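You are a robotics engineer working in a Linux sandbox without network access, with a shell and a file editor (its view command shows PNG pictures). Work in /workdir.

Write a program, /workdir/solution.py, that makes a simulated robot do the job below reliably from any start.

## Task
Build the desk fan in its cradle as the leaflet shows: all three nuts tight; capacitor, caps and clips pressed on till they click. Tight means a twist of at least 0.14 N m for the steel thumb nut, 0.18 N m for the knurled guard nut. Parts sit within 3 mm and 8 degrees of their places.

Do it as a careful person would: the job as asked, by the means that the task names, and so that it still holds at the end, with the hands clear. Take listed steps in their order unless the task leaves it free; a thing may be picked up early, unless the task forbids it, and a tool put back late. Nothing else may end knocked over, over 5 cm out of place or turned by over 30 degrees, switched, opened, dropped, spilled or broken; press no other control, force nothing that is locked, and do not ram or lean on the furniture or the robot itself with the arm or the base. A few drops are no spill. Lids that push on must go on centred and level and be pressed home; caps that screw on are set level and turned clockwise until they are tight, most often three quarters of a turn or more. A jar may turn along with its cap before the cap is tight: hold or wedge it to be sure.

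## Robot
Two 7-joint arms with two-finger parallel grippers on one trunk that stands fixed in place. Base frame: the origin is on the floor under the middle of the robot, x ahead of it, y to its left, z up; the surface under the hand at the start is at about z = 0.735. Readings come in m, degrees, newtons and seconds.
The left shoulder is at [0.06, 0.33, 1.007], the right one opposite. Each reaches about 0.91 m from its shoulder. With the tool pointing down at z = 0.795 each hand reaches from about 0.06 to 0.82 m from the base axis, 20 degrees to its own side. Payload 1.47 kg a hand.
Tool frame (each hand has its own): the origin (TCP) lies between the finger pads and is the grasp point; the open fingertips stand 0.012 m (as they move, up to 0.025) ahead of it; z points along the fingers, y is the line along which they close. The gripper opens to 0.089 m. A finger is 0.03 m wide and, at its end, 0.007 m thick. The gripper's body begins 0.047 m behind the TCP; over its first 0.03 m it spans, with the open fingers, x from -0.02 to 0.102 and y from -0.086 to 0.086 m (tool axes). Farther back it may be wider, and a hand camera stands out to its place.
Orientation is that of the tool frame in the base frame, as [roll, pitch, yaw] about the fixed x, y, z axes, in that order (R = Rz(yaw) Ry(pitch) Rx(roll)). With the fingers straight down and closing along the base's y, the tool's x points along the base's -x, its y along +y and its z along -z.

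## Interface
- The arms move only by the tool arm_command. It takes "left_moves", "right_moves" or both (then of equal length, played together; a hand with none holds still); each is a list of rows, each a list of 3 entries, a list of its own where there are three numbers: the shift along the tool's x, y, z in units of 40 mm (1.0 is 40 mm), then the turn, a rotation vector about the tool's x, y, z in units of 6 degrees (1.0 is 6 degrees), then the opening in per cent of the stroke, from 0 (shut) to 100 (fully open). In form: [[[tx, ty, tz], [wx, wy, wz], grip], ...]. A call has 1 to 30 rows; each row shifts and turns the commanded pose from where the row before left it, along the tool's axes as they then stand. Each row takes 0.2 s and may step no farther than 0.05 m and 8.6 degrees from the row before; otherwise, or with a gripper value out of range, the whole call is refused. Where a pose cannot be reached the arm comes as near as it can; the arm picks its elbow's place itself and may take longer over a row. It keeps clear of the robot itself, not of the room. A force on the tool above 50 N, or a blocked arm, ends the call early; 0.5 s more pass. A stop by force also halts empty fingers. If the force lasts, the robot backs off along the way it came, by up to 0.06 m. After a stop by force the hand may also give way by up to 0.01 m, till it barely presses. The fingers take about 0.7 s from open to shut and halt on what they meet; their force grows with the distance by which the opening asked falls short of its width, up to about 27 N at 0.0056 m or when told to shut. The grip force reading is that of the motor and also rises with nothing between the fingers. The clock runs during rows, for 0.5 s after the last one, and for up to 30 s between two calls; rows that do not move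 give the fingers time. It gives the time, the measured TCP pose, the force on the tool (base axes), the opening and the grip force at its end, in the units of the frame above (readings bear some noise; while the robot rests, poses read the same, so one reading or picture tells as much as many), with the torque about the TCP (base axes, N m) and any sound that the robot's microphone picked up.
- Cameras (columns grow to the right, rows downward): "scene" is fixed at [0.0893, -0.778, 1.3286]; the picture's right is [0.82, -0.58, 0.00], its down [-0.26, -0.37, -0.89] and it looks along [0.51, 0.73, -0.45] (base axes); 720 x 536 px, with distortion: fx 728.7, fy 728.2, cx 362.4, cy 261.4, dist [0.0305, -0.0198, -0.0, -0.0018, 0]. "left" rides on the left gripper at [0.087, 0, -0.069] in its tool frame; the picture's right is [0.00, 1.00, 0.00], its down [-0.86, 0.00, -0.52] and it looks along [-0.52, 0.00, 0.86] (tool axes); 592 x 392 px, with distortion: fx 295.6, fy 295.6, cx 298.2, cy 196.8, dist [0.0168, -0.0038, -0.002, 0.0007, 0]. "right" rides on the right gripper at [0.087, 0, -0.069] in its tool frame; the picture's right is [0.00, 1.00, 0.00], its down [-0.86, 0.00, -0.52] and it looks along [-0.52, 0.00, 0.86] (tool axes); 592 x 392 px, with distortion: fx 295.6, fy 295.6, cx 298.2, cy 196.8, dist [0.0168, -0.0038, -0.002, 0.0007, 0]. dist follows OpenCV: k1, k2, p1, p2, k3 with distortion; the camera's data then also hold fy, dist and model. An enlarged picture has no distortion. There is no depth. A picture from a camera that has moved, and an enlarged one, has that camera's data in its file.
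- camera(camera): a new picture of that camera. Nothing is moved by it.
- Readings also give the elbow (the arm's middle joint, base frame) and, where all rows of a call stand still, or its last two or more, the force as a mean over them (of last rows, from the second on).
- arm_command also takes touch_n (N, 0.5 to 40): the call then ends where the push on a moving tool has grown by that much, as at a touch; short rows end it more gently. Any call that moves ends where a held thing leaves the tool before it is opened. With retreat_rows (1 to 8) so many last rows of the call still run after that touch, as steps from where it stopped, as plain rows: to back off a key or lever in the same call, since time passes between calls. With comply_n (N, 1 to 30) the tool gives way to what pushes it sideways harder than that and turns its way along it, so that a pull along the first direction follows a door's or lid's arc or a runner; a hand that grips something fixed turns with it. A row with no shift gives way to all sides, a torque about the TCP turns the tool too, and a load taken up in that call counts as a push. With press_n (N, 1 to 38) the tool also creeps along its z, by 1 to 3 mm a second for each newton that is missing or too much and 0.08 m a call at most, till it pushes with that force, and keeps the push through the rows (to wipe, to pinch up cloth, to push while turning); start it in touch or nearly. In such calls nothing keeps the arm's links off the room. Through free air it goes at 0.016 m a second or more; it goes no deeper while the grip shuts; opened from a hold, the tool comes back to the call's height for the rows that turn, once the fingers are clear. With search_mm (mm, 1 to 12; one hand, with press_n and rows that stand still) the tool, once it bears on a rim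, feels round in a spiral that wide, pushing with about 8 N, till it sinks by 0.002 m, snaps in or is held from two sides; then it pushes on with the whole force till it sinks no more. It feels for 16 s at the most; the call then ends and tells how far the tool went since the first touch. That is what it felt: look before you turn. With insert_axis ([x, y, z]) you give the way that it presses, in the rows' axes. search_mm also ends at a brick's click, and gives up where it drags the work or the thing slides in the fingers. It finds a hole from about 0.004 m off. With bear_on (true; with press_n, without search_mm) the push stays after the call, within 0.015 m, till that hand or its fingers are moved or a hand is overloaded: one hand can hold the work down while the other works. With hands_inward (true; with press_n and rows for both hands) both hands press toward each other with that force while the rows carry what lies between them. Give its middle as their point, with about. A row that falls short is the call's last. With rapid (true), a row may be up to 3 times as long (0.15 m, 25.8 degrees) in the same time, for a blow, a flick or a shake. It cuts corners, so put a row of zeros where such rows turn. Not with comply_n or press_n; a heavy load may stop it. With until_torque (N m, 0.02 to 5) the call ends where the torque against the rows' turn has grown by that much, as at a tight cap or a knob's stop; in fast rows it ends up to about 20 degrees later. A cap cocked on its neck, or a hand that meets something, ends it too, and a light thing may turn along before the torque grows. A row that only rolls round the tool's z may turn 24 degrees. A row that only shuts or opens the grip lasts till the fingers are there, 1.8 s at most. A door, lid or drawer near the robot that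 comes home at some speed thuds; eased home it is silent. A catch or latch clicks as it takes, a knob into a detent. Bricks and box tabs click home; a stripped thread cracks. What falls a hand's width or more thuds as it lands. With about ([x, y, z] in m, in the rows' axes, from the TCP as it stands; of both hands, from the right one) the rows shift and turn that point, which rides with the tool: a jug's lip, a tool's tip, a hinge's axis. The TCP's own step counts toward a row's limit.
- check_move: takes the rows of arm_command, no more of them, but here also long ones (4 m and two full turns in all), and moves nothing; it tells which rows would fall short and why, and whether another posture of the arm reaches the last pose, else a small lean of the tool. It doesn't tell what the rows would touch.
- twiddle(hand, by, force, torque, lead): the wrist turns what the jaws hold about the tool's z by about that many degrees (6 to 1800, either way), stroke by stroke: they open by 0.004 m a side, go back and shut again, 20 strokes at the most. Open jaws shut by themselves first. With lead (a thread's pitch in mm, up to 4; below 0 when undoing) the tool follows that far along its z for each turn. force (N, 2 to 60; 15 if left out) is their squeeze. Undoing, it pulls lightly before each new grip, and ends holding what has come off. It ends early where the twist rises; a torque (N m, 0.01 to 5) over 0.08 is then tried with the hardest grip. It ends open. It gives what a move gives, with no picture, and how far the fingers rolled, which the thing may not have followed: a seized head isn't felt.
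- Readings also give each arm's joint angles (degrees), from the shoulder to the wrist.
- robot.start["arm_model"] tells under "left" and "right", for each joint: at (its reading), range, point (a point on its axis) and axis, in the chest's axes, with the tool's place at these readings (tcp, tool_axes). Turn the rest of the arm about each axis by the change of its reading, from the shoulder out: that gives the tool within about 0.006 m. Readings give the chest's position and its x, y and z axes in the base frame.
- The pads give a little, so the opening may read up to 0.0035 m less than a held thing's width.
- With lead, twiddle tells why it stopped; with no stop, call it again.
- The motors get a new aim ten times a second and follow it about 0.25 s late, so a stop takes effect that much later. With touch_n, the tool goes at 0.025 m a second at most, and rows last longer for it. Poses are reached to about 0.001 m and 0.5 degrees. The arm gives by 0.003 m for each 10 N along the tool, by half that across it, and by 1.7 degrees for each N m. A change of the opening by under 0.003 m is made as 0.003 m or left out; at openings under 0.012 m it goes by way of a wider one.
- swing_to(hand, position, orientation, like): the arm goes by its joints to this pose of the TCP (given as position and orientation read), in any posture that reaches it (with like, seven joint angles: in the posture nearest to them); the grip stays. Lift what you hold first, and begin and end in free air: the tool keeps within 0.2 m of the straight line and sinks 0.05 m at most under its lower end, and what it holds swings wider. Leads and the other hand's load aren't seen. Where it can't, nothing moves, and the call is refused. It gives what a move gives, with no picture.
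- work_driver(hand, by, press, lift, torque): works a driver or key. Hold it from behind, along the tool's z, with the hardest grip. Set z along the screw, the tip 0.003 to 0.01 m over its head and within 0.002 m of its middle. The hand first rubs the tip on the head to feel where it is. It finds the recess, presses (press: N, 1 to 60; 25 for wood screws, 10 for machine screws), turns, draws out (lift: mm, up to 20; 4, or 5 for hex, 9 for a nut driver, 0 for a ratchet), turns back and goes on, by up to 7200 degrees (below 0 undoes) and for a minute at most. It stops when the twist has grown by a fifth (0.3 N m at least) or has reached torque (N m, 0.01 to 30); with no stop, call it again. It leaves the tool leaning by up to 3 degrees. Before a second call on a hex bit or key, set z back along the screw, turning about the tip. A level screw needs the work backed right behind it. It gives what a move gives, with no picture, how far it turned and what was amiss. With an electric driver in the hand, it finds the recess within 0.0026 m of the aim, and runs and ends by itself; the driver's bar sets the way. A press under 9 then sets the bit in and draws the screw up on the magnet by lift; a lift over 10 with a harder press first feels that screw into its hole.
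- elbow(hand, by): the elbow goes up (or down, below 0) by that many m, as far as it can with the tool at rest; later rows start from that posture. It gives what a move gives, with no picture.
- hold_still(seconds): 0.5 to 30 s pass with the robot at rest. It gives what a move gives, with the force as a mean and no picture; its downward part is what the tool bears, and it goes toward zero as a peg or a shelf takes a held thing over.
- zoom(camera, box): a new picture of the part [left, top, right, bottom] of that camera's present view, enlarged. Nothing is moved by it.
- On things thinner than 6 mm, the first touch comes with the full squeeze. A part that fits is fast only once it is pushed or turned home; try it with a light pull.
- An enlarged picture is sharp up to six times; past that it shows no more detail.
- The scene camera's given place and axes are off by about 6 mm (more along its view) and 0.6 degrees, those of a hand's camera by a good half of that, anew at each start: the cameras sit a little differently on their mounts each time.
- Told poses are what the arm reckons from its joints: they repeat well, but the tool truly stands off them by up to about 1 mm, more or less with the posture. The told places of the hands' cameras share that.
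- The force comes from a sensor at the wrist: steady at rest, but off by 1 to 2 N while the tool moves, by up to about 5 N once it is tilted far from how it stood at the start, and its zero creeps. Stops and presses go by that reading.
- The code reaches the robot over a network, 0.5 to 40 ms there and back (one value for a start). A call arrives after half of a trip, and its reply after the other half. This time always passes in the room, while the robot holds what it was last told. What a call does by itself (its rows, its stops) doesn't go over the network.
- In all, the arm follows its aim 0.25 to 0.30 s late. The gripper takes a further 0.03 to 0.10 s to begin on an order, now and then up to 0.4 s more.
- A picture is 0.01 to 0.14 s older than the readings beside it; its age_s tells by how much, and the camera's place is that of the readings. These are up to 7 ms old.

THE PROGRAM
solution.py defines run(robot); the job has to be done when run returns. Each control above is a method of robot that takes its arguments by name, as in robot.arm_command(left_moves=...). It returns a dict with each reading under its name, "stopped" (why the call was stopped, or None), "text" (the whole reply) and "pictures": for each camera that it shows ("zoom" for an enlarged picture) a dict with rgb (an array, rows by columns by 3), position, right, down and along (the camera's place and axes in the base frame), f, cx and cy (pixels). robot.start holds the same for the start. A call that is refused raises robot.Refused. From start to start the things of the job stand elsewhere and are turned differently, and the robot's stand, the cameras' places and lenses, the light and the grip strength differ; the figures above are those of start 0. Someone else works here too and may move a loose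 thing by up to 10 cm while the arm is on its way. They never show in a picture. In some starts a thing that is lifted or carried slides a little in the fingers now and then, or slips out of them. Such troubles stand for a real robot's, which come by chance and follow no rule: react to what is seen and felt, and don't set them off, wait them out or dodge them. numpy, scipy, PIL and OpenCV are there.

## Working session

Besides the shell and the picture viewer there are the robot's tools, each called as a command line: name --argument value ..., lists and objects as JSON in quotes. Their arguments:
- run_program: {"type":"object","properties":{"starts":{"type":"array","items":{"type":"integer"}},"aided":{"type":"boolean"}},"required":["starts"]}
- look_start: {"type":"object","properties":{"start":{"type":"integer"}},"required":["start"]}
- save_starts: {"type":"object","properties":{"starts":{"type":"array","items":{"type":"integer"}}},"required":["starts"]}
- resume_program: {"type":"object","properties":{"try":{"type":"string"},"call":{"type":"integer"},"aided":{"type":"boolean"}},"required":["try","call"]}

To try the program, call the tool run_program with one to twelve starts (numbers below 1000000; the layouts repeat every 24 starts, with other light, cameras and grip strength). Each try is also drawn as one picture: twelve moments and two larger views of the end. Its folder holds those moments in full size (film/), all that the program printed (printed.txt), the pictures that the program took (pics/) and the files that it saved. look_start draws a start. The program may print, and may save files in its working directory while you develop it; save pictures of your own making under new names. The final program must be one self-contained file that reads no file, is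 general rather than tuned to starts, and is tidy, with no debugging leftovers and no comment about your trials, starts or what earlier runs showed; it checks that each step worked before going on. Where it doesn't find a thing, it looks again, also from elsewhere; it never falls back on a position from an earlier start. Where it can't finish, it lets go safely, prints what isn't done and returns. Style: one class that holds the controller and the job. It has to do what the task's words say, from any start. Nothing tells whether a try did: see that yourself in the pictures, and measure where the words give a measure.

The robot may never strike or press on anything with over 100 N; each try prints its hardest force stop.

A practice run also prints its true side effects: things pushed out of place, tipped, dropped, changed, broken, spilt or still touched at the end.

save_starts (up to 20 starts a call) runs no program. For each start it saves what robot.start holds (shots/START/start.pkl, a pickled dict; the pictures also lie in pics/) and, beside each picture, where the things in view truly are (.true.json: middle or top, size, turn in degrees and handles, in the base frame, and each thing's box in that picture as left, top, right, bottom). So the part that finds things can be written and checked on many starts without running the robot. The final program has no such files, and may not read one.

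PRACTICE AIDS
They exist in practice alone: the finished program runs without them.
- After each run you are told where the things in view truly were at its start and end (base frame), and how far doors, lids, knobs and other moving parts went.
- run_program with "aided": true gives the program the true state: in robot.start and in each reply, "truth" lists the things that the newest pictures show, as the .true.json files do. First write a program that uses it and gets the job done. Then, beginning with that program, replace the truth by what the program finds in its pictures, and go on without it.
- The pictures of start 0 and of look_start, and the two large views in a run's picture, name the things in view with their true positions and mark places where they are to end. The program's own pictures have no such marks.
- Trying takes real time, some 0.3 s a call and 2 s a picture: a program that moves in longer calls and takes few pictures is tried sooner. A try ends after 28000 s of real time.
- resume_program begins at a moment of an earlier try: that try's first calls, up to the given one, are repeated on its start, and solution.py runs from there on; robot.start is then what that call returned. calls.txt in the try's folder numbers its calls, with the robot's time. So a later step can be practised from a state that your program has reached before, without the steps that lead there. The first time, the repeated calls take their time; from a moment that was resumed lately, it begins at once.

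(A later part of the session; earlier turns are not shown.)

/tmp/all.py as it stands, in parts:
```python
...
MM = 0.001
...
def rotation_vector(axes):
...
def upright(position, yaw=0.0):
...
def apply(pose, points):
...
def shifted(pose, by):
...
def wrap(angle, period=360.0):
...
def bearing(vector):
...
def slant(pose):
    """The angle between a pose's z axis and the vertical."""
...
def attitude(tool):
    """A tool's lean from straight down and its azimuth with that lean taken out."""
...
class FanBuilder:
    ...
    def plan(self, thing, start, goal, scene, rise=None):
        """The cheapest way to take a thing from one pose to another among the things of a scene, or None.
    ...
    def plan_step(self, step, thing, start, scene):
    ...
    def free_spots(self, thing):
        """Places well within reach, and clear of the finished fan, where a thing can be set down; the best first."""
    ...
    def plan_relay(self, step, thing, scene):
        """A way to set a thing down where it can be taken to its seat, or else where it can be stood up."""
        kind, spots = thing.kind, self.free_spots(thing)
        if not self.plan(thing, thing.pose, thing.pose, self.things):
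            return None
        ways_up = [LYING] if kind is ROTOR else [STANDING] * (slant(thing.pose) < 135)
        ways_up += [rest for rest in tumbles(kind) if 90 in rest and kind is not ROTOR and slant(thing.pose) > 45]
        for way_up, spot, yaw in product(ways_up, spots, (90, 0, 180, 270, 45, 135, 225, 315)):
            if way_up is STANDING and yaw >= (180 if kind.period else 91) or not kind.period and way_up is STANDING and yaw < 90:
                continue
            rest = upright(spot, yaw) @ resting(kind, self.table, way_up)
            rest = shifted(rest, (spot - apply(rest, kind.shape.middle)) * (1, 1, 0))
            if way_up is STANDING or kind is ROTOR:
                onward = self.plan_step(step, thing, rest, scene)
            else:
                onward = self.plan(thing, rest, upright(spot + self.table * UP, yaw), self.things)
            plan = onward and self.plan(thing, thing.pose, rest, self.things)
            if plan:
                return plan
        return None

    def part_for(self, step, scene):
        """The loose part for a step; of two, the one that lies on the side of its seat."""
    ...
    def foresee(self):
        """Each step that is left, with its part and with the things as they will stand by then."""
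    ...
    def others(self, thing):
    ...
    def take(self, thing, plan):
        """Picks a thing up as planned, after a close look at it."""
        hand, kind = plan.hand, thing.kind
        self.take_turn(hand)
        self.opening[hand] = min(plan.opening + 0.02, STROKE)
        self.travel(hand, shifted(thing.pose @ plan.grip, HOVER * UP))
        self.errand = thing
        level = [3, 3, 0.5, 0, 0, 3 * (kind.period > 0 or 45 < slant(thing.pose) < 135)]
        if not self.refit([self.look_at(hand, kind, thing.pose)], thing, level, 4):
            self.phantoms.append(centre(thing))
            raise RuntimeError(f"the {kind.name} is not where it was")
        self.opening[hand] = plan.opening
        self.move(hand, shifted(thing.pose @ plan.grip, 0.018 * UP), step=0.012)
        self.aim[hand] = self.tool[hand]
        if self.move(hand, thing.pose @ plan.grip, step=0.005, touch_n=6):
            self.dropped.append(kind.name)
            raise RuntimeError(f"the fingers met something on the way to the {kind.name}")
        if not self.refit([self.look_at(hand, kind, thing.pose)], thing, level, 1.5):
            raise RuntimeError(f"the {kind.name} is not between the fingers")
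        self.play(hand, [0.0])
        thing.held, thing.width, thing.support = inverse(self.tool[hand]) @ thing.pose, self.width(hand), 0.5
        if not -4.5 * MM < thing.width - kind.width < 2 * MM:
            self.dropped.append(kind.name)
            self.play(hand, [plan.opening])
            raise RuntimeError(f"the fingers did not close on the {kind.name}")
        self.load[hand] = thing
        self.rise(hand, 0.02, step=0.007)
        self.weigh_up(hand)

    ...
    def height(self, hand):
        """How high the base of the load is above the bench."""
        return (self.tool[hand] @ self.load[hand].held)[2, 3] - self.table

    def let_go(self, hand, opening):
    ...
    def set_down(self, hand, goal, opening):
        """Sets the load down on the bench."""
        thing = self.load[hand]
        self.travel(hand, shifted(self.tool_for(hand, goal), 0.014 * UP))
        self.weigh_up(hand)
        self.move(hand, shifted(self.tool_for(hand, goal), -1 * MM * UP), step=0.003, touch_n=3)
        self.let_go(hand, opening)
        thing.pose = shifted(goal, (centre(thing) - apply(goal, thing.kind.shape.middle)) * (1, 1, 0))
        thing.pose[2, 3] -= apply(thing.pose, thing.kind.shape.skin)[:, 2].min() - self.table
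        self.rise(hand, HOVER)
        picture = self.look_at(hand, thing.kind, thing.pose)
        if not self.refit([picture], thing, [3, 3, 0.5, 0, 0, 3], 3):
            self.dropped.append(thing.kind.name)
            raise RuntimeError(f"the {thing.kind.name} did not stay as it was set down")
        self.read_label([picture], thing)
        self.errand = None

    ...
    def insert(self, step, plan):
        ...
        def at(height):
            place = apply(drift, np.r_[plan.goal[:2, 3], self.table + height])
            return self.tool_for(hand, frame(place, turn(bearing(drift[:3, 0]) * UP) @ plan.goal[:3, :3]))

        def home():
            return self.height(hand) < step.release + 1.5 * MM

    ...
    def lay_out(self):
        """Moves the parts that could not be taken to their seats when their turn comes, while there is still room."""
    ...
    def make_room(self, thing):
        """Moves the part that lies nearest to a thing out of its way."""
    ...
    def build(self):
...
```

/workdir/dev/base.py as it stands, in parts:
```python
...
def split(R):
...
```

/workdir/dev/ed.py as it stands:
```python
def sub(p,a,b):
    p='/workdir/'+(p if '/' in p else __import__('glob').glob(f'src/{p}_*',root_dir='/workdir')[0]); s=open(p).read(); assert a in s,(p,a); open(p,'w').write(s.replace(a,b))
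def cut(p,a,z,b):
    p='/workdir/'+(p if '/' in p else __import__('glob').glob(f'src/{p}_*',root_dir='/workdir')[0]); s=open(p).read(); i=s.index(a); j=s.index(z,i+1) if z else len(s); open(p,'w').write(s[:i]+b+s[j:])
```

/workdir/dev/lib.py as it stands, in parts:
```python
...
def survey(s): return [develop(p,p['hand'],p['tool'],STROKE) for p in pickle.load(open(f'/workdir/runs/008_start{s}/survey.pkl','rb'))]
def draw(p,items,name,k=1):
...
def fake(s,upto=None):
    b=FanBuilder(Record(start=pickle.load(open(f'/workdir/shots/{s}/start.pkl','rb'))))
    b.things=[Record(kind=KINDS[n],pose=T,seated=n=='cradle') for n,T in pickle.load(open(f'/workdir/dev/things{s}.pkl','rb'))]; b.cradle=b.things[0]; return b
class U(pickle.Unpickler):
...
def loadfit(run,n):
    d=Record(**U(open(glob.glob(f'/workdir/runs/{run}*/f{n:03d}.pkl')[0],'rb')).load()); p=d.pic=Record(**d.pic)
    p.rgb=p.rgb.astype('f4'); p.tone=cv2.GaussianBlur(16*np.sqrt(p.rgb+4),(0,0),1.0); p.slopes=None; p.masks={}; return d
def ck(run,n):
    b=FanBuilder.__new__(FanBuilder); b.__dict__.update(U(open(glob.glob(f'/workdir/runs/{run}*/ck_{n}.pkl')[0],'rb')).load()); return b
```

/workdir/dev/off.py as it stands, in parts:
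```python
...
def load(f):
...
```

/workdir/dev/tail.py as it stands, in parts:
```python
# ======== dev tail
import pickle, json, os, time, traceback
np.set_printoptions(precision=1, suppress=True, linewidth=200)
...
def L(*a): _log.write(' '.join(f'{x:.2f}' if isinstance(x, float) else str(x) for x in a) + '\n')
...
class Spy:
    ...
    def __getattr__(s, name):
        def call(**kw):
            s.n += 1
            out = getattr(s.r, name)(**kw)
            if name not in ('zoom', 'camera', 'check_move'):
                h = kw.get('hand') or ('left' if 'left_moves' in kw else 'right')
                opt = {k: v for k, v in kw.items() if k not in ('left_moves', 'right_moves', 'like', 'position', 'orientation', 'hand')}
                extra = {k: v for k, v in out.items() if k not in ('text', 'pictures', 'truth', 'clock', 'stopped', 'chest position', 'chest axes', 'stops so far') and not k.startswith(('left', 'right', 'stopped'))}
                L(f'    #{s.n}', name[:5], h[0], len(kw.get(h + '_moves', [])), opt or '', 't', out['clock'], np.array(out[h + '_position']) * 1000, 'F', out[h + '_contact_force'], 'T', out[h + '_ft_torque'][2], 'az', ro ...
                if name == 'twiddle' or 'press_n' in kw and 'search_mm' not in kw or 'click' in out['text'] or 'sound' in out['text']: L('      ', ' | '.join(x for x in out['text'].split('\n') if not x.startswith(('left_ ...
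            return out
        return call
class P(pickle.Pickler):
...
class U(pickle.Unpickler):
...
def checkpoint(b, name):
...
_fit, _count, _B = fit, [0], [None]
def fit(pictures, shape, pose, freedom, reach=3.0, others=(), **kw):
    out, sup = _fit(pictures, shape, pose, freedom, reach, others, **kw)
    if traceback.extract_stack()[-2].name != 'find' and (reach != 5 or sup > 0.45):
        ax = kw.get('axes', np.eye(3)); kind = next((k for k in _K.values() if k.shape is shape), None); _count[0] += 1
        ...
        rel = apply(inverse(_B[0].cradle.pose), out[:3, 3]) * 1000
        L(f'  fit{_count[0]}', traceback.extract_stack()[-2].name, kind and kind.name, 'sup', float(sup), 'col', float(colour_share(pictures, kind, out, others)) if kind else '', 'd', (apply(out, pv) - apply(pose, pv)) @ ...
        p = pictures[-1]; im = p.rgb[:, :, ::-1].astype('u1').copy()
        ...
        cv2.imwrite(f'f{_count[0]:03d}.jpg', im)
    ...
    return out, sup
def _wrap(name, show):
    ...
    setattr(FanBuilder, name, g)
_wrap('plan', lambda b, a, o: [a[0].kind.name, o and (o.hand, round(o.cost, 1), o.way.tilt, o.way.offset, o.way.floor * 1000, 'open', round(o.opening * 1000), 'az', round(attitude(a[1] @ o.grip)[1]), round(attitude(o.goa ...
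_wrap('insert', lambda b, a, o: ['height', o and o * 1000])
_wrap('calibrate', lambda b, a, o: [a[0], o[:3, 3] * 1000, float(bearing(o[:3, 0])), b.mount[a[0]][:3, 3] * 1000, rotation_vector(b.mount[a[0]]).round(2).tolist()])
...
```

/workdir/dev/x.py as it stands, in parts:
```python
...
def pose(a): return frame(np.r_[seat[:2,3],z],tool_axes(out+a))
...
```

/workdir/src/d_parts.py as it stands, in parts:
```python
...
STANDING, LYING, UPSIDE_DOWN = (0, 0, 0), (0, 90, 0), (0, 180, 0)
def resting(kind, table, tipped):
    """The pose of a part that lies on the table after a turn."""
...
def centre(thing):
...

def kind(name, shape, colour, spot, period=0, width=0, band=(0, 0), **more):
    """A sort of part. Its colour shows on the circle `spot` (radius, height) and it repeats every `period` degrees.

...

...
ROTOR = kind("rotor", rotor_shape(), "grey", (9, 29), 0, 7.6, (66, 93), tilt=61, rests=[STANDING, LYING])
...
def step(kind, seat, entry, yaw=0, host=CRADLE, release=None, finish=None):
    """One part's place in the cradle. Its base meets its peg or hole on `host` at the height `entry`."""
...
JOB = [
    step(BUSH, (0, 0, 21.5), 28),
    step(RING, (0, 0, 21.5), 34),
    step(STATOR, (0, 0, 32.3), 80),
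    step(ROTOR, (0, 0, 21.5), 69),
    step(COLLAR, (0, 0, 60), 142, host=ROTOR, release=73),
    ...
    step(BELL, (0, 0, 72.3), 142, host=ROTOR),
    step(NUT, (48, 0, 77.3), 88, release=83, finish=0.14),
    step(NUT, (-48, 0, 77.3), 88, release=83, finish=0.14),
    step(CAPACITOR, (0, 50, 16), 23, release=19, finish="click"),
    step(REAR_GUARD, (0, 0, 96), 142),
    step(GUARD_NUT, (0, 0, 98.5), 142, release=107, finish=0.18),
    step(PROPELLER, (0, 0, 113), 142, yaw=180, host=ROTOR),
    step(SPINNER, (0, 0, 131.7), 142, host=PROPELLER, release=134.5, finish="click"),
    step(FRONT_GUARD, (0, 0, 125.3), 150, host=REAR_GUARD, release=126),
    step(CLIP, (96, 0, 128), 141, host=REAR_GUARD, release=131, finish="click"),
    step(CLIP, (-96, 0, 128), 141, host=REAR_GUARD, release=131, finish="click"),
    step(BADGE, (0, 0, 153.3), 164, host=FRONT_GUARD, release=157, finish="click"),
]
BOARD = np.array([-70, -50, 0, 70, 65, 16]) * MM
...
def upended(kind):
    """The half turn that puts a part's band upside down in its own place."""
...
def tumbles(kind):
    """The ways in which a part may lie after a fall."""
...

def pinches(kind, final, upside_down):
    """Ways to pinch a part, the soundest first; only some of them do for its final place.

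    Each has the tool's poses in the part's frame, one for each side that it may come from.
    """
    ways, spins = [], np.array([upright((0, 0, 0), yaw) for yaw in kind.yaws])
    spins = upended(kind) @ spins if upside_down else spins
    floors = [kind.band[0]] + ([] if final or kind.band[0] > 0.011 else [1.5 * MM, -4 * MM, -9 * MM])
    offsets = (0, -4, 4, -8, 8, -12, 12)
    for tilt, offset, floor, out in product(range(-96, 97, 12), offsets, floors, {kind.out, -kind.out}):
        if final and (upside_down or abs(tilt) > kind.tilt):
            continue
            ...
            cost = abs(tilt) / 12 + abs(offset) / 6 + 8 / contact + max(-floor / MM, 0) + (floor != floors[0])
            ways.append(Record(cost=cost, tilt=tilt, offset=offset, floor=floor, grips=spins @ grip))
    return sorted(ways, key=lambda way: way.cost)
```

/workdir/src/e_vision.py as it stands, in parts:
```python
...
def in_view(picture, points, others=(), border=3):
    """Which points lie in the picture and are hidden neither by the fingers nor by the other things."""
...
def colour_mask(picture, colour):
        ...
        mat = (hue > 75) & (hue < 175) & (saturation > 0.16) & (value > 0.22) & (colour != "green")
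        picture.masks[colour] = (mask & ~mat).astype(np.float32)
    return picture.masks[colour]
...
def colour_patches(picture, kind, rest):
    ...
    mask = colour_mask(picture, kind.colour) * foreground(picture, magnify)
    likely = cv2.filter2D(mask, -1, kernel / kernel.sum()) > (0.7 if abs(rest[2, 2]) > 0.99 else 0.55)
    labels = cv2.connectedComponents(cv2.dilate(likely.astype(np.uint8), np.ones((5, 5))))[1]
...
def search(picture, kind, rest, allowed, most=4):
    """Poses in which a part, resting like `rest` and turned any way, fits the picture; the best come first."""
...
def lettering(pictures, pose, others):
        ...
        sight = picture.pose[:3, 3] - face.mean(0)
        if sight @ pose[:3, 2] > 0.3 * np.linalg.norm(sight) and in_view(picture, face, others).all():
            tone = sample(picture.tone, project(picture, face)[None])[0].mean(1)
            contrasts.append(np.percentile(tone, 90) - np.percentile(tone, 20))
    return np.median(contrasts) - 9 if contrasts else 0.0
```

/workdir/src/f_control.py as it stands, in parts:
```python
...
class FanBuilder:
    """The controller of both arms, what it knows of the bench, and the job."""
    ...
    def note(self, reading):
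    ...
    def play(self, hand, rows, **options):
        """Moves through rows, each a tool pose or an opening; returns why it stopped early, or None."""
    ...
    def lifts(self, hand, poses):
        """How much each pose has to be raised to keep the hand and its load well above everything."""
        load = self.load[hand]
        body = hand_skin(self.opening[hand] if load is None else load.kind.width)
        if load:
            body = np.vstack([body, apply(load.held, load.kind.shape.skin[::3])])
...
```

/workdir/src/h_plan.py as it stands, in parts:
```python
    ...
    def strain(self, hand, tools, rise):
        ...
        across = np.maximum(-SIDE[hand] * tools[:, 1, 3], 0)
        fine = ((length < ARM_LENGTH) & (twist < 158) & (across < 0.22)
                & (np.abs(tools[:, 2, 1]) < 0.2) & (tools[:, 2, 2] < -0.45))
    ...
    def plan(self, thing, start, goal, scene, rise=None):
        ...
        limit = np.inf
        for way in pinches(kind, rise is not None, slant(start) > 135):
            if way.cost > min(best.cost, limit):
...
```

```bash
cd /workdir; python3 - <<'E'
exec(open('dev/ed.py').read())
sub('e','> 0.3 * np.linalg.norm(sight)','> 0.25 * np.linalg.norm(sight)')
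sub('e','np.median(contrasts) - 9','np.median(contrasts) - 7')
sub('d','release=83,','release=82,'); sub('d','release=107,','release=106,'); sub('d','release=19,','release=18,')
sub('d','release=134.5,','release=134,'); sub('d',', release=126)',')'); sub('d','release=131,','release=130.5,'); sub('d','release=157,','release=156,')
sub('i','step.release + 1.5 * MM','step.release + 2.5 * MM')
sub('i','''        self.play(hand, [0.0])
        thing.held''','''        self.play(hand, [0.0])
        thing.overrated = wrap(underside(thing) - self.table, BOARD[5])
        thing.held''')
sub('i','''        return (self.tool[hand] @ self.load[hand].held)[2, 3] - self.table
''','''        load = self.load[hand]
        return (self.tool[hand] @ load.held)[2, 3] - load.overrated - self.table
''')
sub('i','''            place = apply(drift, np.r_[plan.goal[:2, 3], self.table + height])
''','''            level = self.table + height + self.load[hand].overrated
            place = np.r_[apply(drift, np.r_[plan.goal[:2, 3], level])[:2], level]
''')
sub('i','apply(thing.pose, thing.kind.shape.skin)[:, 2].min()','underside(thing)')
sub('d','def kind(name,','''def underside(thing):
    return apply(thing.pose, thing.kind.shape.skin)[:, 2].min()


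def kind(name,''')
cut('h','''        ways_up = [LYING]''','''            rest = upright(spot, yaw)''','''        stand = [(STANDING, yaw) for yaw in ((90, 0, 45, 135) if kind.period else (0,))]
        lie = [(way_up, yaw) for way_up in tumbles(kind) if 90 in way_up for yaw in range(0, 360, 45)]
        stand = stand if kind is not ROTOR and slant(thing.pose) < 135 else []
        lie = lie if kind is ROTOR or slant(thing.pose) > 45 else []
        for spot, (way_up, yaw) in [*product(spots, stand), *product(spots[:1], lie)]:
''')
cut('dev/tail.py',"_wrap('insert'",None,'''_wrap('insert', lambda b, a, o: ['height', b.height(a[1].hand) * 1000])
_wrap('plan_relay', lambda b, a, o: [a[1].kind.name, o and (o.goal[:2, 3] * 1000, round(slant(o.goal)))])
_wrap('calibrate', lambda b, a, o: [a[0], o[:3, 3] * 1000, float(bearing(o[:3, 0])), b.mount[a[0]][:3, 3] * 1000, rotation_vector(b.mount[a[0]]).round(2).tolist()])
_ns = [0]
def _stock(b, a, o):
    _ns[0] += 1
    P(open(f'survey{_ns[0]}.pkl', 'wb')).dump(dict(things=b.things, pics=[{k: (v.astype('u1') if k == 'rgb' else v) for k, v in p.__dict__.items() if k not in ('tone', 'slopes', 'masks')} for p in a[0]]))
    return ['; '.join(f'{t.kind.name} {t.score:.2f} {(centre(t)[:2] * 1000).round()} {slant(t.pose):.0f}' for t in b.things if not t.seated)]
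_wrap('take_stock', _stock)
_print = print
def print(*a): L('PRINT', *a); _print(*a)
_take = FanBuilder.take
def _t(self, thing, o):
    L(' take', thing.kind.name, centre(thing) * 1000, (o.hand, round(float(o.cost), 1), o.way.tilt, o.way.offset, float(o.way.floor * 1000), 'open', round(o.opening * 1000), 'az', round(attitude(thing.pose @ o.grip)[1]), round(attitude(o.goal @ o.grip)[1])))
    return _take(self, thing, o)
FanBuilder.take = _t
_persist = FanBuilder.persist
def _p(self, step):
    i = next(k for k, s in enumerate(JOB) if s is step)
    if i < _cfg.get('first', 0) or i >= _cfg.get('last', 99): return
    if not _cfg.get('ck') and i == 0: checkpoint(self, 0)
    L('STEP', i, step.kind.name, 'clock', self.reading['clock'], 'real', round(time.time() - _t0)); _persist(self, step); checkpoint(self, i + 1)
FanBuilder.persist = _p
def run(robot):
    global _cfg, _t0
    cfg = _cfg = json.load(open('/workdir/dev/cfg.json')); _t0 = time.time()
    if cfg.get('ck'):
        d = U(open(cfg['ck'], 'rb')).load(); b = FanBuilder.__new__(FanBuilder); n = d.pop('n'); b.__dict__.update(d); b.robot = Spy(robot, n); b.tool = {}; b.note(robot.start if 'left_position' in robot.start else b.reading)
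        b.get_bearings = lambda: b.__dict__.pop('get_bearings')
    else: b = FanBuilder(Spy(robot))
    _B[0] = b
    try:
        if cfg.get('extra'): exec(open(cfg['extra']).read(), dict(globals(), b=b))
        else: b.build()
    except Exception:
        L(traceback.format_exc()); _print(traceback.format_exc()[-300:])
    L('END clock', b.reading['clock'], 'real', round(time.time() - _t0))
''')
s=open('dev/tail.py').read(); i=s.index("_wrap('plan',"); j=s.index('\n',i); open('dev/tail.py','w').write(s[:i]+s[j+1:])
sub('dev/tail.py',"if traceback.extract_stack()[-2].name != 'find' and","if traceback.extract_stack()[-2].name != 'likeness' and")
sub('dev/tail.py',"""traceback.extract_stack()[-2].name, kind""","""traceback.extract_stack()[-2].name.replace('refit', traceback.extract_stack()[-3].name), kind""")
sub('dev/tail.py',"'w', round(out[h + '_width'] * 1000, 1)","'j3', round(out[h + '_joint angles'][2]), 'w', round(out[h + '_width'] * 1000, 1)")
sub('dev/tail.py',"if name == 'twiddle' or 'press_n' in kw and 'search_mm' not in kw or 'click' in out['text'] or 'sound' in out['text']:","if name == 'twiddle':")
sub('dev/tail.py',"'orientation', 'hand')}","'orientation', 'hand', 'insert_axis')}")
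sub('dev/tail.py',"            return out\n        return call","            elif out.get('heard'): L('HEARD in zoom', out['heard'])\n            return out\n        return call")
sub('dev/lib.py',"seated=n=='cradle')","seated=n=='cradle',ready=False,score=.5)")
E
cat > /tmp/pl.py <<'E'
exec(open('/workdir/dev/lib.py').read())
def dry(b,name):
    t0=time.time(); out=[]
    def take(thing,plan): b.errand=thing; b.working=plan.hand; b.p=plan
    def set_down(hand,goal,opening):
        t=b.errand; out.append(f'<{t.kind.name[:9]} {hand[0]}{b.p.way.tilt} {slant(t.pose):.0f}>{slant(goal):.0f}>'); t.pose=goal
    b.take,b.set_down=take,set_down
    for st in JOB:
        for _ in range(3):
            b.lay_out(); th=b.part_for(st,b.things)
            if th is None: out.append('MISSING '+st.kind.name); b.things.append(Record(kind=st.kind,pose=b.cradle.pose@st.seat,seated=True)); break
            p=b.plan_step(st,th,th.pose,b.things)
            if p: break
            try:
                if not th.ready: out.append('room:'); b.make_room(th)
            except RuntimeError: break
            th.ready=False
        if th is None: continue
        out.append(f'{p.hand[0]}{p.way.tilt}/{p.cost:.0f}' if p else 'FAIL '+st.kind.name); th.pose,th.seated=b.cradle.pose@st.seat,True
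        if p: b.working=p.hand
    print(name,f'{time.time()-t0:.0f}s',' '.join(out),flush=True)
for a in sys.argv[1:]:
    if '_' in a: b=ck(a+'/../'+a,0) if 0 else ck(a+'/',0)
    else: b=fake(int(a))
    b.dropped,b.phantoms=[],[]
    for t in b.things: t.ready=False
    dry(b,a)
E
sed -i "s#glob.glob(f'/workdir/runs/{run}\*/ck_{n}.pkl')\[0\]#(glob.glob(f'/workdir/runs/{run}/ck_{n}.pkl')+glob.glob(f'/workdir/runs/{run}*/ck_{n}.pkl'))[0]#; s#glob.glob(f'/workdir/runs/{run}\*/f{n:03d}.pkl')\[0\]#(glob.glob(f'/workdir/runs/{run}/f{n:03d}.pkl')+glob.glob(f'/workdir/runs/{run}*/f{n:03d}.pkl'))[0]#" dev/lib.py; cp /tmp/pl.py dev/pl.py; export OMP_NUM_THREADS=1; (python3 dev/pl.py 014_start0 4 5 7 8 & python3 dev/pl.py 10 11 16 23; wait) 2>&1 | cut -c1-330
```

```text
014_start0 16s <thumb nut r-24 0>0> <capacitor l-96 90>90> <capacitor l-60 90>0> l0/4 l0/4 l0/2 l0/1 l-12/4 l0/2 r0/3 r0/2 l0/2 r0/2 l12/3 l0/1 l0/1 l0/2 l-12/2 r-12/3 l0/3 r0/4 l12/3
4 39s <capacitor r-60 90>0> <guard cli l0 0>0> <badge cap r0 0>0> l0/5 l0/3 r0/1 r-12/2 r0/3 l0/3 r0/3 r0/1 l0/2 r0/2 l12/3 l0/1 l12/3 l0/2 l24/5 r0/2 l-12/4 l0/3 r0/1
10 57s <capacitor l-96 90>90> <capacitor l-48 90>0> <guard cli r-24 0>0> r0/4 r0/3 r0/1 l-12/2 <guard nut l12 0>0> l0/3 l0/2 r0/3 r0/1 r0/2 r0/1 l12/3 l0/1 r0/2 l0/2 l-24/7 r-12/3 l0/3 r-12/10 r24/5
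5 27s <capacitor l-60 90>0> r0/5 r0/5 r0/1 room: <badge cap r0 0>0> room: <thrust co r0 0>0> room: <spinner c l0 0>0> FAIL rotor r0/3 r0/2 r0/2 r0/1 r0/1 r0/1 l12/3 l0/1 r0/1 l0/2 l0/1 r0/1 r0/3 r24/5 r0/1
11 30s <capacitor r-48 90>0> <guard nut l0 0>0> <spinner c r0 0>0> <guard cli r0 0>0> r0/4 r0/3 r0/0 r-60/10 r0/2 r0/2 r0/2 r0/1 r0/1 r0/1 r12/3 l0/2 l0/1 l0/2 l0/1 r0/1 l0/3 r0/4 r0/3
16 12s <capacitor l-60 90>0> <guard nut l-12 0>0> <badge cap l0 0>0> l0/4 l0/3 r-12/2 r-12/2 l0/3 l0/2 l0/2 l0/1 l0/1 l0/2 l12/3 l0/1 l0/1 l0/2 l0/1 r-12/5 l-12/4 MISSING guard clip l0/1
7 35s <capacitor l-84 90>90> <capacitor l-48 90>0> <guard cli r0 0>0> r0/4 r0/5 r0/1 r0/0 r0/4 r-12/4 r0/2 r0/1 r0/1 r0/1 r12/3 l0/3 r0/1 r0/2 r0/2 r0/2 l24/9 r0/4 r0/1
8 16s <capacitor l-48 90>0> r-12/7 l-12/9 l0/2 r-36/4 l-12/4 l0/7 r-24/6 r-12/3 l0/3 r0/3 l12/3 l0/1 l12/8 l0/3 l0/2 r-24/7 l0/4 r-12/4 r-12/3
23 51s <capacitor l-48 90>0> <guard nut r0 0>0> <spinner c r0 0>0> <badge cap l0 0>0> r0/5 r-12/6 r0/1 r0/0 r0/2 r0/3 r0/4 r0/1 r0/1 r0/1 l12/3 l0/1 r0/1 l0/2 r0/1 r0/1 l0/3 r24/6 r0/1
```

```bash
cd /workdir; cat > /tmp/c7.py <<'E'
exec(open('/workdir/dev/lib.py').read())
b=fake(5); b.dropped,b.phantoms=[],[]
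t=[t for t in b.things if t.kind is ROTOR][0]; print(t.pose[:3,3],t.pose[:3,2],b.cradle.pose[:3,3])
for o in b.others(t): print(o.kind.name,centre(o),round(cKDTree(apply(t.pose,ROTOR.shape.skin)).query(apply(o.pose,o.kind.shape.skin))[0].min()*1000),end='; ')
print(); p=b.plan(t,t.pose,t.pose,b.things); print(p and (p.hand,p.way.tilt,p.cost))
sc=[x for s,th,x in b.foresee() if th is t][0]
for yaw in range(0,360,45):
    spot=b.free_spots(t)[0]; rest=upright(spot,yaw)@resting(ROTOR,b.table,LYING); rest=shifted(rest,(spot-apply(rest,ROTOR.shape.middle))*(1,1,0))
    q=b.plan_step(JOB[3],t,rest,sc); r=b.plan(t,t.pose,rest,b.things); print(yaw,spot,q and (q.hand,q.way.tilt,round(q.cost,1)),r and (r.hand,r.way.tilt,round(r.cost,1)))
P=survey(5); p=max(P,key=lambda p:in_view(p,apply(t.pose,ROTOR.shape.skin),border=40).mean()); draw(p,[(ROTOR.shape,t.pose)],'/tmp/m.png')
E
OMP_NUM_THREADS=1 python3 /tmp/c7.py
```

```text
[ 0.67 -0.1   0.75] [ 1.    0.03 -0.  ] [ 0.59 -0.06  0.74]
cradle [ 0.59 -0.06  0.78] 32; wooden stand [ 0.76 -0.2   0.74] 75; badge cap [ 0.61 -0.17  0.74] 75; oil wick ring [ 0.67 -0.08  0.74] 4; spinner cap [0.66 0.02 0.74] 97; thrust collar [ 0.69 -0.21  0.74] 85; guard clip [ 0.47 -0.07  0.74] 196; bronze bush [ 0.51 -0.08  0.74] 157; thumb nut [ 0.52 -0.17  0.74] 157; 
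None
0 [0.4  0.08 0.  ] ('left', -48, np.float64(5.1)) None
45 [0.4  0.08 0.  ] ('left', 36, np.float64(4.9)) None
90 [0.4  0.08 0.  ] ('left', 36, np.float64(4.5)) None
135 [0.4  0.08 0.  ] ('right', 36, np.float64(5.0)) None
180 [0.4  0.08 0.  ] ('left', 36, np.float64(4.4)) None
225 [0.4  0.08 0.  ] ('right', 36, np.float64(4.2)) None
270 [0.4  0.08 0.  ] ('right', 36, np.float64(4.3)) None
315 [0.4  0.08 0.  ] ('right', 36, np.float64(4.6)) None
```

View /tmp/m.png

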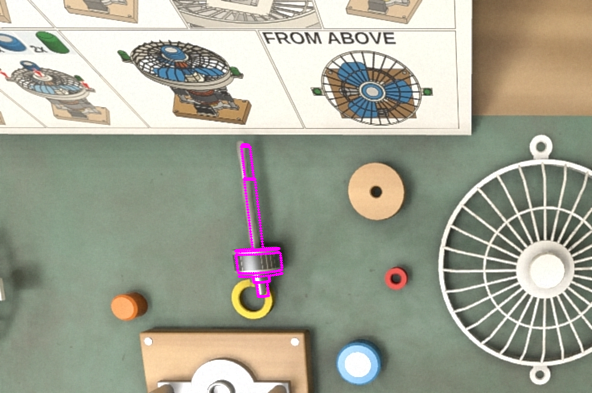

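```bash
cd /workdir; python3 - <<'E'
exec(open('dev/ed.py').read())
sub('d','def pinches(kind, final, upside_down):','def pinches(kind, final, tipped):')
sub('d','''one for each side that it may come from.
''','''one for each side that it may come from.
    A part that is `tipped` over may also be taken from its base.
''')
sub('d','''    spins = upended(kind) @ spins if upside_down else spins
''','')
sub('d','if final and (upside_down or abs(tilt) > kind.tilt):','if final and abs(tilt) > kind.tilt:')
sub('d','''            ways.append(Record(cost=cost, tilt=tilt, offset=offset, floor=floor, grips=spins @ grip))
''','''            for end in [np.eye(4), upended(kind)][:1 + (tipped and not final)]:
                ways.append(Record(cost=cost, tilt=tilt, offset=offset, floor=floor, grips=end @ spins @ grip))
''')
sub('h','slant(start) > 135)','slant(start) > 45)')
sub('h','twist < 158','twist < 163')
E
export OMP_NUM_THREADS=1; (python3 dev/pl.py 5 & python3 dev/pl.py 11; wait) 2>&1 | cut -c1-330; dev/mk
```

```text
11 33s <capacitor r-48 90>0> <guard nut l0 0>0> <spinner c r0 0>0> <guard cli r0 0>0> r0/4 r0/3 r0/0 r-60/10 r0/2 r0/2 r0/2 r0/1 r0/1 r0/1 r12/3 l0/2 l0/1 l0/2 l0/1 r0/1 l0/3 r0/4 r0/3
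5 39s <rotor r48 90>90> <capacitor l-60 90>0> r0/5 r0/3 r0/1 l-48/5 r0/3 r0/2 r0/2 r0/1 r0/1 r0/1 l12/3 l0/1 r0/1 l0/2 l24/5 r0/1 r0/3 r24/5 r24/6
```

```bash
cd /workdir; for d in runs/008_start* runs/007* runs/009*; do echo $d $(stat -c %y $d/solution.py | cut -c12-19) $(stat -c %y $d/survey.pkl 2>/dev/null | cut -c12-19) $(stat -c %y $d/film.png | cut -c12-19) $(tail -1 $d/calls.txt); done; df -h /workdir | tail -1; free -g | head -2
```

```text
runs/008_start10 13:56:07 13:56:30 00:00:00 28 24.1 s swing_to
runs/008_start11 13:56:07 13:56:32 00:00:00 28 27.1 s swing_to
runs/008_start16 13:56:30 13:56:50 00:00:00 28 29.1 s swing_to
runs/008_start23 13:56:07 13:56:32 00:00:00 28 26.7 s swing_to
runs/008_start4 13:56:26 13:56:47 00:00:00 28 27.4 s swing_to
runs/008_start5 13:56:08 13:56:31 00:00:00 28 26.0 s swing_to
runs/008_start7 13:56:27 13:56:47 00:00:00 28 26.0 s swing_to
runs/008_start8 13:56:29 13:56:50 00:00:00 28 27.8 s swing_to
runs/007_start0 13:53:10 00:00:00 33 72.0 s arm_command
runs/009_start4 14:51:17 00:00:00 78 172.8 s arm_command
/dev/vda        252G  2.3G   79G   3% /
               total        used        free      shared  buff/cache   available
Mem:               3           0           3           0           0           3
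```

```bash
cd /workdir; python3 - <<'E'
exec(open('dev/ed.py').read())
sub('e','(mask & ~mat).astype(np.float32)','(mask & ~mat).astype(np.uint8)')
sub('e','cv2.filter2D(mask, -1, kernel','cv2.filter2D(mask, cv2.CV_32F, kernel')
sub('e','@ seen\n','[seen].sum()\n'); sub('e','[None])[0] [seen]','[None])[0, seen]')
E
grep -n "right +=" src/e_vision.py; sed -i 's/^import pickle, json, os, time, traceback/import pickle, json, os, time, traceback\ncv2.setNumThreads(1)/' dev/tail.py; dev/mk; OMP_NUM_THREADS=1 python3 /tmp/c2.py 7 | cut -c1-300
```

```text
132:        right += sample(colour_mask(picture, kind.colour), project(picture, spot)[None])[0, seen].sum()
[np.float64(0.52)] 7 12s 60s rearg 63*; front 67*; prope 62*; stato 60*; endbe 53*; woode 61?; badge 49?; guard 51*,17x; oilwi 62*; spinn 30*; thrus 60*; guard 47?,43?; rotor 52*,22x; bronz 49*; thumb 61*,56*; capac 48*,28x; space 51*,50*,21x
```

run_program --starts '[1,4,5,8]'

```text
start 1: the program ran to its end; ended at 1276 s after 719 calls; force stops 0; side effects: none; picture: runs/021_start1/film.png
truly, at the start (base frame, m): bronze bush middle [0.375, 0.213, 0.741], turned 148.0 degrees; oil wick ring middle [0.581, 0.149, 0.739], turned 138.0 degrees; motor stator middle [0.491, -0.073, 0.753], turned 168.0 degrees; motor rotor middle [0.703, 0.093, 0.795], turned -63.0 degrees; thrust collar middle [0.382, 0.07, 0.74], turned -2.0 degrees; spacer sleeve middle [0.513, 0.116, 0.741], turned -130.0 degrees; spacer sleeve middle [0.497, -0.356, 0.741], turned 162.0 degrees; motor end bell middle [0.437, -0.208, 0.754], turned -47.0 degrees; rear fan guard middle [0.694, 0.306, 0.757], turned -93.0 degrees; fan propeller middle [0.488, 0.301, 0.744], turned 76.0 degrees; front fan guard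 middle [0.674, -0.243, 0.754], turned 4.0 degrees; steel thumb nut middle [0.486, 0.048, 0.741], turned 168.0 degrees; steel thumb nut middle [0.499, -0.303, 0.741], turned 68.0 degrees; motor capacitor middle [0.663, -0.081, 0.743], turned -114.0 degrees; knurled guard nut middle [0.502, 0.168, 0.74], turned 128.0 degrees; spinner cap middle [0.714, 0.157, 0.742], turned 117.0 degrees
truly, at the end (base frame, m): bronze bush middle [0.59, 0.043, 0.762], turned 130.0 degrees; oil wick ring middle [0.59, 0.042, 0.76], turned 153.0 degrees; motor stator middle [0.591, 0.043, 0.785], turned 90.0 degrees; motor rotor middle [0.59, 0.043, 0.817], turned -78.0 degrees; thrust collar middle [0.589, 0.043, 0.8], turned 14.0 degrees; spacer sleeve middle [0.59, 0.091, 0.801], turned -174.0 degrees; motor end bell middle [0.589, 0.042, 0.826], turned -90.0 degrees; rear fan guard middle [0.59, 0.042, 0.853], turned -90.0 degrees; fan propeller middle [0.598, 0.048, 0.857], turned 31.0 degrees; front fan guard middle [0.591, 0.043, 0.88], turned 90.0 degrees; steel thumb nut middle [0.59, 0.091, 0.818], turned 115.0 degrees; steel thumb nut middle [0.59, -0.005, 0.818], turned 105.0 degrees; motor capacitor middle [0.54, 0.043, 0.763], turned -90.0 degrees; knurled guard nut middle [0.589, 0.042, 0.839], turned -21.0 degrees; spinner cap middle [0.59, 0.043, 0.874], turned 118.0 degrees; rim clip middle [0.59, -0.054, 0.872], turned 96.0 degrees
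Setback: the guard clip is not where it was.
Setback: the guard clip is not where it was.
Setback: the guard clip is not where it was.
Setback: the guard clip is not where it was.
The fan is built.

start 4: the program ran to its end; ended at 1153 s after 599 calls; force stops 0; side effects: none; picture: runs/021_start4/film.png
truly, at the start (base frame, m): bronze bush middle [0.707, 0.074, 0.741], turned 17.0 degrees; oil wick ring middle [0.577, 0.195, 0.739], turned 40.0 degrees; motor stator middle [0.525, -0.122, 0.753], turned 0.0 degrees; motor rotor middle [0.72, -0.032, 0.795], turned -87.0 degrees; thrust collar middle [0.507, -0.22, 0.74], turned 24.0 degrees; spacer sleeve middle [0.627, 0.132, 0.741], turned 86.0 degrees; spacer sleeve middle [0.557, -0.247, 0.741], turned -157.0 degrees; motor end bell middle [0.361, -0.085, 0.754], turned -114.0 degrees; rear fan guard middle [0.708, 0.304, 0.757], turned -91.0 degrees; fan propeller middle [0.31, 0.182, 0.744], turned 51.0 degrees; front fan guard middle [0.7, -0.229, 0.754], turned 0.0 degrees; steel thumb nut middle [0.486, 0.005, 0.741], turned -118.0 degrees; steel thumb nut middle [0.701, -0.083, 0.741], turned 33.0 degrees; motor capacitor middle [0.493, 0.212, 0.743], turned -87.0 degrees; knurled guard nut middle [0.463, 0.065, 0.74], turned 132.0 degrees; spinner cap middle [0.524, 0.138, 0.742], turned 33.0 degrees
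truly, at the end (base frame, m): bronze bush middle [0.59, 0.043, 0.762], turned 3.0 degrees; oil wick ring middle [0.589, 0.043, 0.76], turned 10.0 degrees; motor stator middle [0.589, 0.043, 0.785], turned 90.0 degrees; motor rotor middle [0.59, 0.044, 0.817], turned -71.0 degrees; spacer sleeve middle [0.59, 0.091, 0.801], turned 116.0 degrees; motor end bell middle [0.589, 0.044, 0.826], turned -90.0 degrees; rear fan guard middle [0.708, 0.304, 0.757], turned -91.0 degrees; fan propeller middle [0.31, 0.182, 0.744], turned 51.0 degrees; front fan guard middle [0.7, -0.229, 0.754], turned 0.0 degrees; steel thumb nut middle [0.59, 0.091, 0.818], turned 171.0 degrees; steel thumb nut middle [0.553, -0.014, 0.76], turned 141.0 degrees; motor capacitor middle [0.44, 0.181, 0.748], turned -86.0 degrees; knurled guard nut middle [0.463, 0.065, 0.74], turned 132.0 degrees; spinner cap middle [0.524, 0.138, 0.742], turned 33.0 degrees; rim clip middle [0.706, 0.142, 0.743], turned 74.0 degrees; rim clip middle [0.36, 0.041, 0.743], turned 92.0 degrees
Setback: the thumb nut has slipped out of the fingers.
Setback: the right hand did not get where it was sent.
Setback: the thumb nut does not get tight.
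Setback: the thumb nut is not where it was.
Setback: the thumb nut is not where it was.
Stopped: the thumb nut could not be fitted. Not fitted: thumb nut, capacitor, rear guard, guard nut, propeller, spinner cap, front guard, guard clip, guard clip, badge cap

start 5: the program ran to its end; ended at 1059 s after 529 calls; force stops 0; side effects: none; picture: runs/021_start5/film.png
truly, at the start (base frame, m): bronze bush middle [0.513, -0.08, 0.741], turned 13.0 degrees; oil wick ring middle [0.667, -0.082, 0.739], turned -119.0 degrees; motor stator middle [0.502, -0.27, 0.753], turned -177.0 degrees; motor rotor middle [0.732, -0.091, 0.752], turned 93.0 degrees; thrust collar middle [0.685, -0.204, 0.74], turned -53.0 degrees; spacer sleeve middle [0.481, 0.024, 0.741], turned -22.0 degrees; spacer sleeve middle [0.406, -0.446, 0.741], turned -45.0 degrees; motor end bell middle [0.298, -0.244, 0.754], turned -165.0 degrees; rear fan guard middle [0.683, 0.213, 0.757], turned -93.0 degrees; fan propeller middle [0.4, 0.236, 0.744], turned -85.0 degrees; front fan guard middle [0.695, -0.326, 0.754], turned 2.0 degrees; steel thumb nut middle [0.523, -0.166, 0.741], turned -11.0 degrees; steel thumb nut middle [0.383, -0.097, 0.741], turned -164.0 degrees; motor capacitor middle [0.503, 0.125, 0.743], turned 11.0 degrees; knurled guard nut middle [0.315, 0.011, 0.74], turned 48.0 degrees; spinner cap middle [0.66, 0.023, 0.742], turned 78.0 degrees
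truly, at the end (base frame, m): bronze bush middle [0.59, -0.056, 0.762], turned 59.0 degrees; oil wick ring middle [0.59, -0.056, 0.76], turned -90.0 degrees; motor stator middle [0.591, -0.057, 0.785], turned -90.0 degrees; motor rotor middle [0.736, -0.093, 0.752], turned 79.0 degrees; thrust collar middle [0.421, -0.159, 0.74], turned -39.0 degrees; spacer sleeve middle [0.481, 0.024, 0.741], turned -22.0 degrees; spacer sleeve middle [0.406, -0.446, 0.741], turned -45.0 degrees; motor end bell middle [0.298, -0.244, 0.754], turned -165.0 degrees; rear fan guard middle [0.46, -0.321, 0.757], turned -90.0 degrees; fan propeller middle [0.4, 0.236, 0.744], turned -85.0 degrees; front fan guard middle [0.695, -0.326, 0.754], turned 2.0 degrees; steel thumb nut middle [0.523, -0.166, 0.741], turned -11.0 degrees; steel thumb nut middle [0.383, -0.097, 0.741], turned -164.0 degrees; motor capacitor middle [0.478, 0.12, 0.748], turned 90.0 degrees; knurled guard nut middle [0.315, 0.011, 0.74], turned 48.0 degrees; spinner cap middle [0.56, 0.119, 0.742], turned 48.0 degrees
Setback: the rotor is not where it was.
Setback: the rotor is not where it was.
Setback: the fingers met something on the way to the oil wick ring.
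Setback: there is no way to take the rotor to its seat.
Setback: the rotor is not between the fingers.
Setback: the rotor is not where it was.
Setback: the rotor is not where it was.
Setback: there is no way to take the rotor to its seat.
Stopped: the rotor could not be fitted. Not fitted: rotor, thrust collar, spacer sleeve, spacer sleeve, end bell, thumb nut, thumb nut, capacitor, rear guard, guard nut, propeller, spinner cap, front guard, guard clip, guard clip, badge cap

start 8: the program ran to its end; ended at 1139 s after 616 calls; force stops 0; side effects: none; picture: runs/021_start8/film.png
truly, at the start (base frame, m): bronze bush middle [0.734, -0.103, 0.741], turned -2.0 degrees; oil wick ring middle [0.759, 0.026, 0.739], turned 91.0 degrees; motor stator middle [0.466, -0.136, 0.753], turned 102.0 degrees; motor rotor middle [0.836, -0.024, 0.795], turned 15.0 degrees; thrust collar middle [0.375, -0.105, 0.74], turned -126.0 degrees; spacer sleeve middle [0.615, 0.059, 0.741], turned -59.0 degrees; spacer sleeve middle [0.787, -0.019, 0.741], turned 42.0 degrees; motor end bell middle [0.652, -0.218, 0.754], turned 4.0 degrees; rear fan guard middle [0.735, 0.321, 0.757], turned 82.0 degrees; fan propeller middle [0.496, 0.306, 0.744], turned 118.0 degrees; front fan guard middle [0.851, -0.249, 0.754], turned 9.0 degrees; steel thumb nut middle [0.542, -0.181, 0.741], turned -111.0 degrees; steel thumb nut middle [0.526, -0.282, 0.741], turned -81.0 degrees; motor capacitor middle [0.546, 0.048, 0.743], turned -162.0 degrees; knurled guard nut middle [0.639, 0.139, 0.74], turned -118.0 degrees; spinner cap middle [0.531, 0.128, 0.742], turned 24.0 degrees
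truly, at the end (base frame, m): oil wick ring middle [0.69, 0.043, 0.76], turned 16.0 degrees; motor stator middle [0.69, 0.043, 0.785], turned 90.0 degrees; motor rotor middle [0.691, 0.043, 0.817], turned 44.0 degrees; thrust collar middle [0.691, 0.043, 0.8], turned -135.0 degrees; spacer sleeve middle [0.69, 0.092, 0.801], turned 159.0 degrees; spacer sleeve middle [0.69, -0.005, 0.801], turned 52.0 degrees; motor end bell middle [0.691, 0.043, 0.826], turned 90.0 degrees; rear fan guard middle [0.691, 0.043, 0.853], turned 90.0 degrees; fan propeller middle [0.682, 0.048, 0.857], turned 150.0 degrees; front fan guard middle [0.692, 0.043, 0.88], turned 90.0 degrees; steel thumb nut middle [0.69, 0.091, 0.818], turned -148.0 degrees; motor capacitor middle [0.64, 0.043, 0.763], turned -90.0 degrees; knurled guard nut middle [0.691, 0.043, 0.839], turned -84.0 degrees; spinner cap middle [0.691, 0.043, 0.874], turned -21.0 degrees; rim clip middle [0.691, 0.139, 0.872], turned 97.0 degrees; rim clip middle [0.692, -0.053, 0.872], turned 24.0 degrees
Setback: the stator is not where it was.
The fan is built.
```

```bash
cd /workdir; cat > dev/ls <<'E'
#!/bin/bash
# dev/ls run from-pattern to-pattern : short log
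d=$(ls -d /workdir/runs/$1* | tail -1)
sed -n "/${2:-.}/,/${3:-^END}/p" $d/log.txt | grep -v '^ *File\|^    [a-z~^]\|^  *[~^]\|^== check' | sed 's/np.float64//g' | { [ -n "$ALL" ] && cat || grep -v "arm_c . [0-9]*  t.*[0-9]  *$\|swing . 0  t.*[0-9]  *$\|'touch_n': [56]} t.*[0-9]  *$\|'until_torque': 0.11} t.*[0-9]  *$"; } | sed "s/stopped in row/row/; s/ (left hand)//; s/ (right hand)//; s/the left tool //; s/the right tool //; s/  */ /g; s/\[ /[/g; s/'//g; s/arm_c //; s/the torque grew by the amount.*/TORQUE/; s/{went since[^}]*}//; s/thumb //; s/guard clip/clip/" | cut -c1-${W:-170} | head -${N:-70}
E
grep -h "END\|calibrate [0-9]" runs/021*/log.txt | cut -c1-120; for s in 1 8; do grep "STEP\|insert\|fit_part\|heard\|SANK\|torque grew" runs/021_start$s/log.txt | sed 's/np.float64//g' | python3 -c "
import sys,re
o=''
for l in sys.stdin:
    if l.startswith('STEP'): print(o); o=re.sub(r' clock| real.*\n','',l[5:])
    elif ' insert' in l: o+=' h='+l.split()[-1]
    elif 'fit_part' in l: o+=' seen '+re.search(r'sup (\S+)',l)[1]+' '+re.sub(' +',' ',re.search(r'd (\[.*?\])',l)[1])+' sl'+l.split()[-1]
    elif 'heard' in l: o+=' '+re.search(r'(\{.*?\})',l)[1]+l[l.index('heard')+7:].strip()
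    elif 'SANK' in l: o+=' SEARCH'
    else: o+=' T%.2f'%float(re.search(r'torque\': ([.0-9]+)',l)[1])
print(o)"; done
```

```text
  calibrate 56s left [590.8  43.2 735. ] 90.11 [-0.3 -0.6 -4.7] [0.25, 0.26, 0.03]
  calibrate 42s right [589.   42.7 735.4] 90.14 [-4.1  2.4 -3.2] [-0.34, 0.11, -0.0]
END clock 1275.90 real 1928
  calibrate 50s left [589.8  42.3 733.9] 90.10 [-1.5 -0.6 -2.6] [0.37, -0.02, -0.05]
  calibrate 42s right [588.3  44.3 735.2] 90.35 [-3.1 -3.   2.8] [0.23, 0.35, 0.18]
END clock 1153.00 real 1620
  calibrate 42s left [591.  -56.3 733.2] 90.01 [ 0.7 -1.1  1.2] [0.31, -0.2, 0.04]
  calibrate 45s right [590.6 -57.3 734.2] 90.10 [-3.5  1.2  4.9] [-0.14, 0.12, -0.17]
END clock 1058.80 real 1400
  calibrate 28s left [689.3  44.1 736.3] 90.04 [4.5 2.9 1. ] [-0.12, 0.64, 0.0]
  calibrate 26s right [690.8  44.8 737. ] 89.97 [-1.  -1.4  2.3] [-0.25, 0.04, 0.0]
END clock 1139.50 real 1684

0 bronze bush 135.30 SEARCH h=21.58 seen 0.68 [0. 0.3 0.3] sl0.76
1 oil wick ring 309.20 h=21.07 seen 0.68 [-0. -0.1 0. ] sl0.25
2 stator 330.80 h=32.22 seen 0.55 [0.7 0. 1.2] sl0.30
3 rotor 352.20 h=21.41 seen 0.57 [-0. -0.1 -1. ] sl0.87
4 thrust collar 372.30 h=69.76 seen 0.67 [-0.3 -0.6 -0.1] sl0.89
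5 spacer sleeve 395.10 SEARCH h=60.11 seen 0.54 [0.4 0.3 1.2] sl0.44
6 spacer sleeve 417.70 h=60.13 seen 0.46 [ 0.4 -0. 0.7] sl0.23
7 end bell 451.00 h=72.02 seen 0.52 [-0.4 -0.4 1.3] sl0.26
8 thumb nut 477.50 h=81.63 T0.11 T0.20 seen 0.57 [-0.1 0.1 1.2] sl0.22
9 thumb nut 603.30 h=81.96 T0.11 T0.20 seen 0.43 [0.2 0.1 1. ] sl0.40
10 capacitor 718.20 SEARCH h=16.79 {'press_n': 20}'snap'} seen 0.61 [ 0.2 0.1 -1.1] sl3.20
11 rear guard 759.40 h=94.60 seen 0.59 [ 0.4 -0.4 2.3] sl0.01
12 guard nut 792.50 SEARCH h=104.72 T0.11 T0.25 seen 0.37 [-0.3 -0.3 1. ] sl1.63
13 propeller 870.40 SEARCH h=112.81 seen 0.51 [-0.7 -0. 1.4] sl0.85
14 spinner cap 902.20 h=133.33 {'press_n': 10}'snap'} seen 0.55 [-0.4 -0.2 2.1] sl0.36
15 front guard 924.20 h=125.45 seen 0.47 [ 0.5 -0.3 2.3] sl0.04
16 guard clip 959.60 h=130.18 {'press_n': 20}'snap'} seen 0.38 [ 0.4 -0. 1.7] sl0.62
17 guard clip 993.00 h=130.26 {'press_n': 20}'snap'} seen 0.44 [-0.1 -0.3 1.2] sl0.01
18 badge cap 1228.10 h=155.91 {'press_n': 15}'snap'} seen 0.54 [ 0.2 -0.5 2. ] sl0.47

0 bronze bush 91.10 SEARCH h=21.11 seen 0.61 [ 0.4 -0.4 -1.1] sl1.20
1 oil wick ring 217.30 h=20.91 seen 0.65 [-0.1 -0.5 -0.6] sl0.88
2 stator 252.80 h=31.98 seen 0.58 [ 1. -1. 0.9] sl0.08
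3 rotor 351.60 h=21.55 seen 0.65 [ 0.6 -0.3 -0.4] sl0.13
4 thrust collar 387.30 h=69.61 seen 0.59 [ 0.7 -0.2 -1.8] sl1.37
5 spacer sleeve 415.10 SEARCH h=59.83 seen 0.49 [-0.1 0.3 -0.4] sl0.85
6 spacer sleeve 467.20 SEARCH h=59.92 seen 0.58 [-0.1 -0. 1.5] sl0.86
7 end bell 508.40 h=72.11 seen 0.51 [0.8 0.1 0.2] sl0.16
8 thumb nut 534.00 h=81.76 T0.11 T0.20 seen 0.58 [-0.2 -0.3 -0.8] sl0.59
9 thumb nut 664.10 SEARCH h=81.00 T0.11 T0.20 seen 0.45 [-0.1 0.2 -0.4] sl0.79
10 capacitor 791.60 h=20.26 {'press_n': 20}'snap'} seen 0.62 [-0.1 -0.1 -1.9] sl1.06
11 rear guard 833.70 h=93.24 seen 0.60 [2.3 0.3 2.2] sl0.17
12 guard nut 863.30 h=104.86 T0.11 T0.25 seen 0.37 [ 0.4 -0.4 0.4] sl1.70
13 propeller 941.40 h=112.95 seen 0.46 [ 1.4 -0.3 0.4] sl0.33
14 spinner cap 964.30 h=133.02 {'press_n': 15}'snap'} seen 0.51 [ 0.4 -0.3 -0.1] sl0.64
15 front guard 988.50 h=125.70 seen 0.51 [1.4 0.1 2.2] sl0.37
16 guard clip 1023.80 h=130.00 {'press_n': 20}'snap'} seen 0.33 [ 0.4 -0.3 -0. ] sl1.19
17 guard clip 1063.60 h=130.53 {'press_n': 20}'snap'} seen 0.36 [1. 0. 1.9] sl1.36
18 badge cap 1101.50 h=156.18 {'press_n': 15}'snap'} seen 0.47 [1.4 0.1 0.8] sl1.44
```

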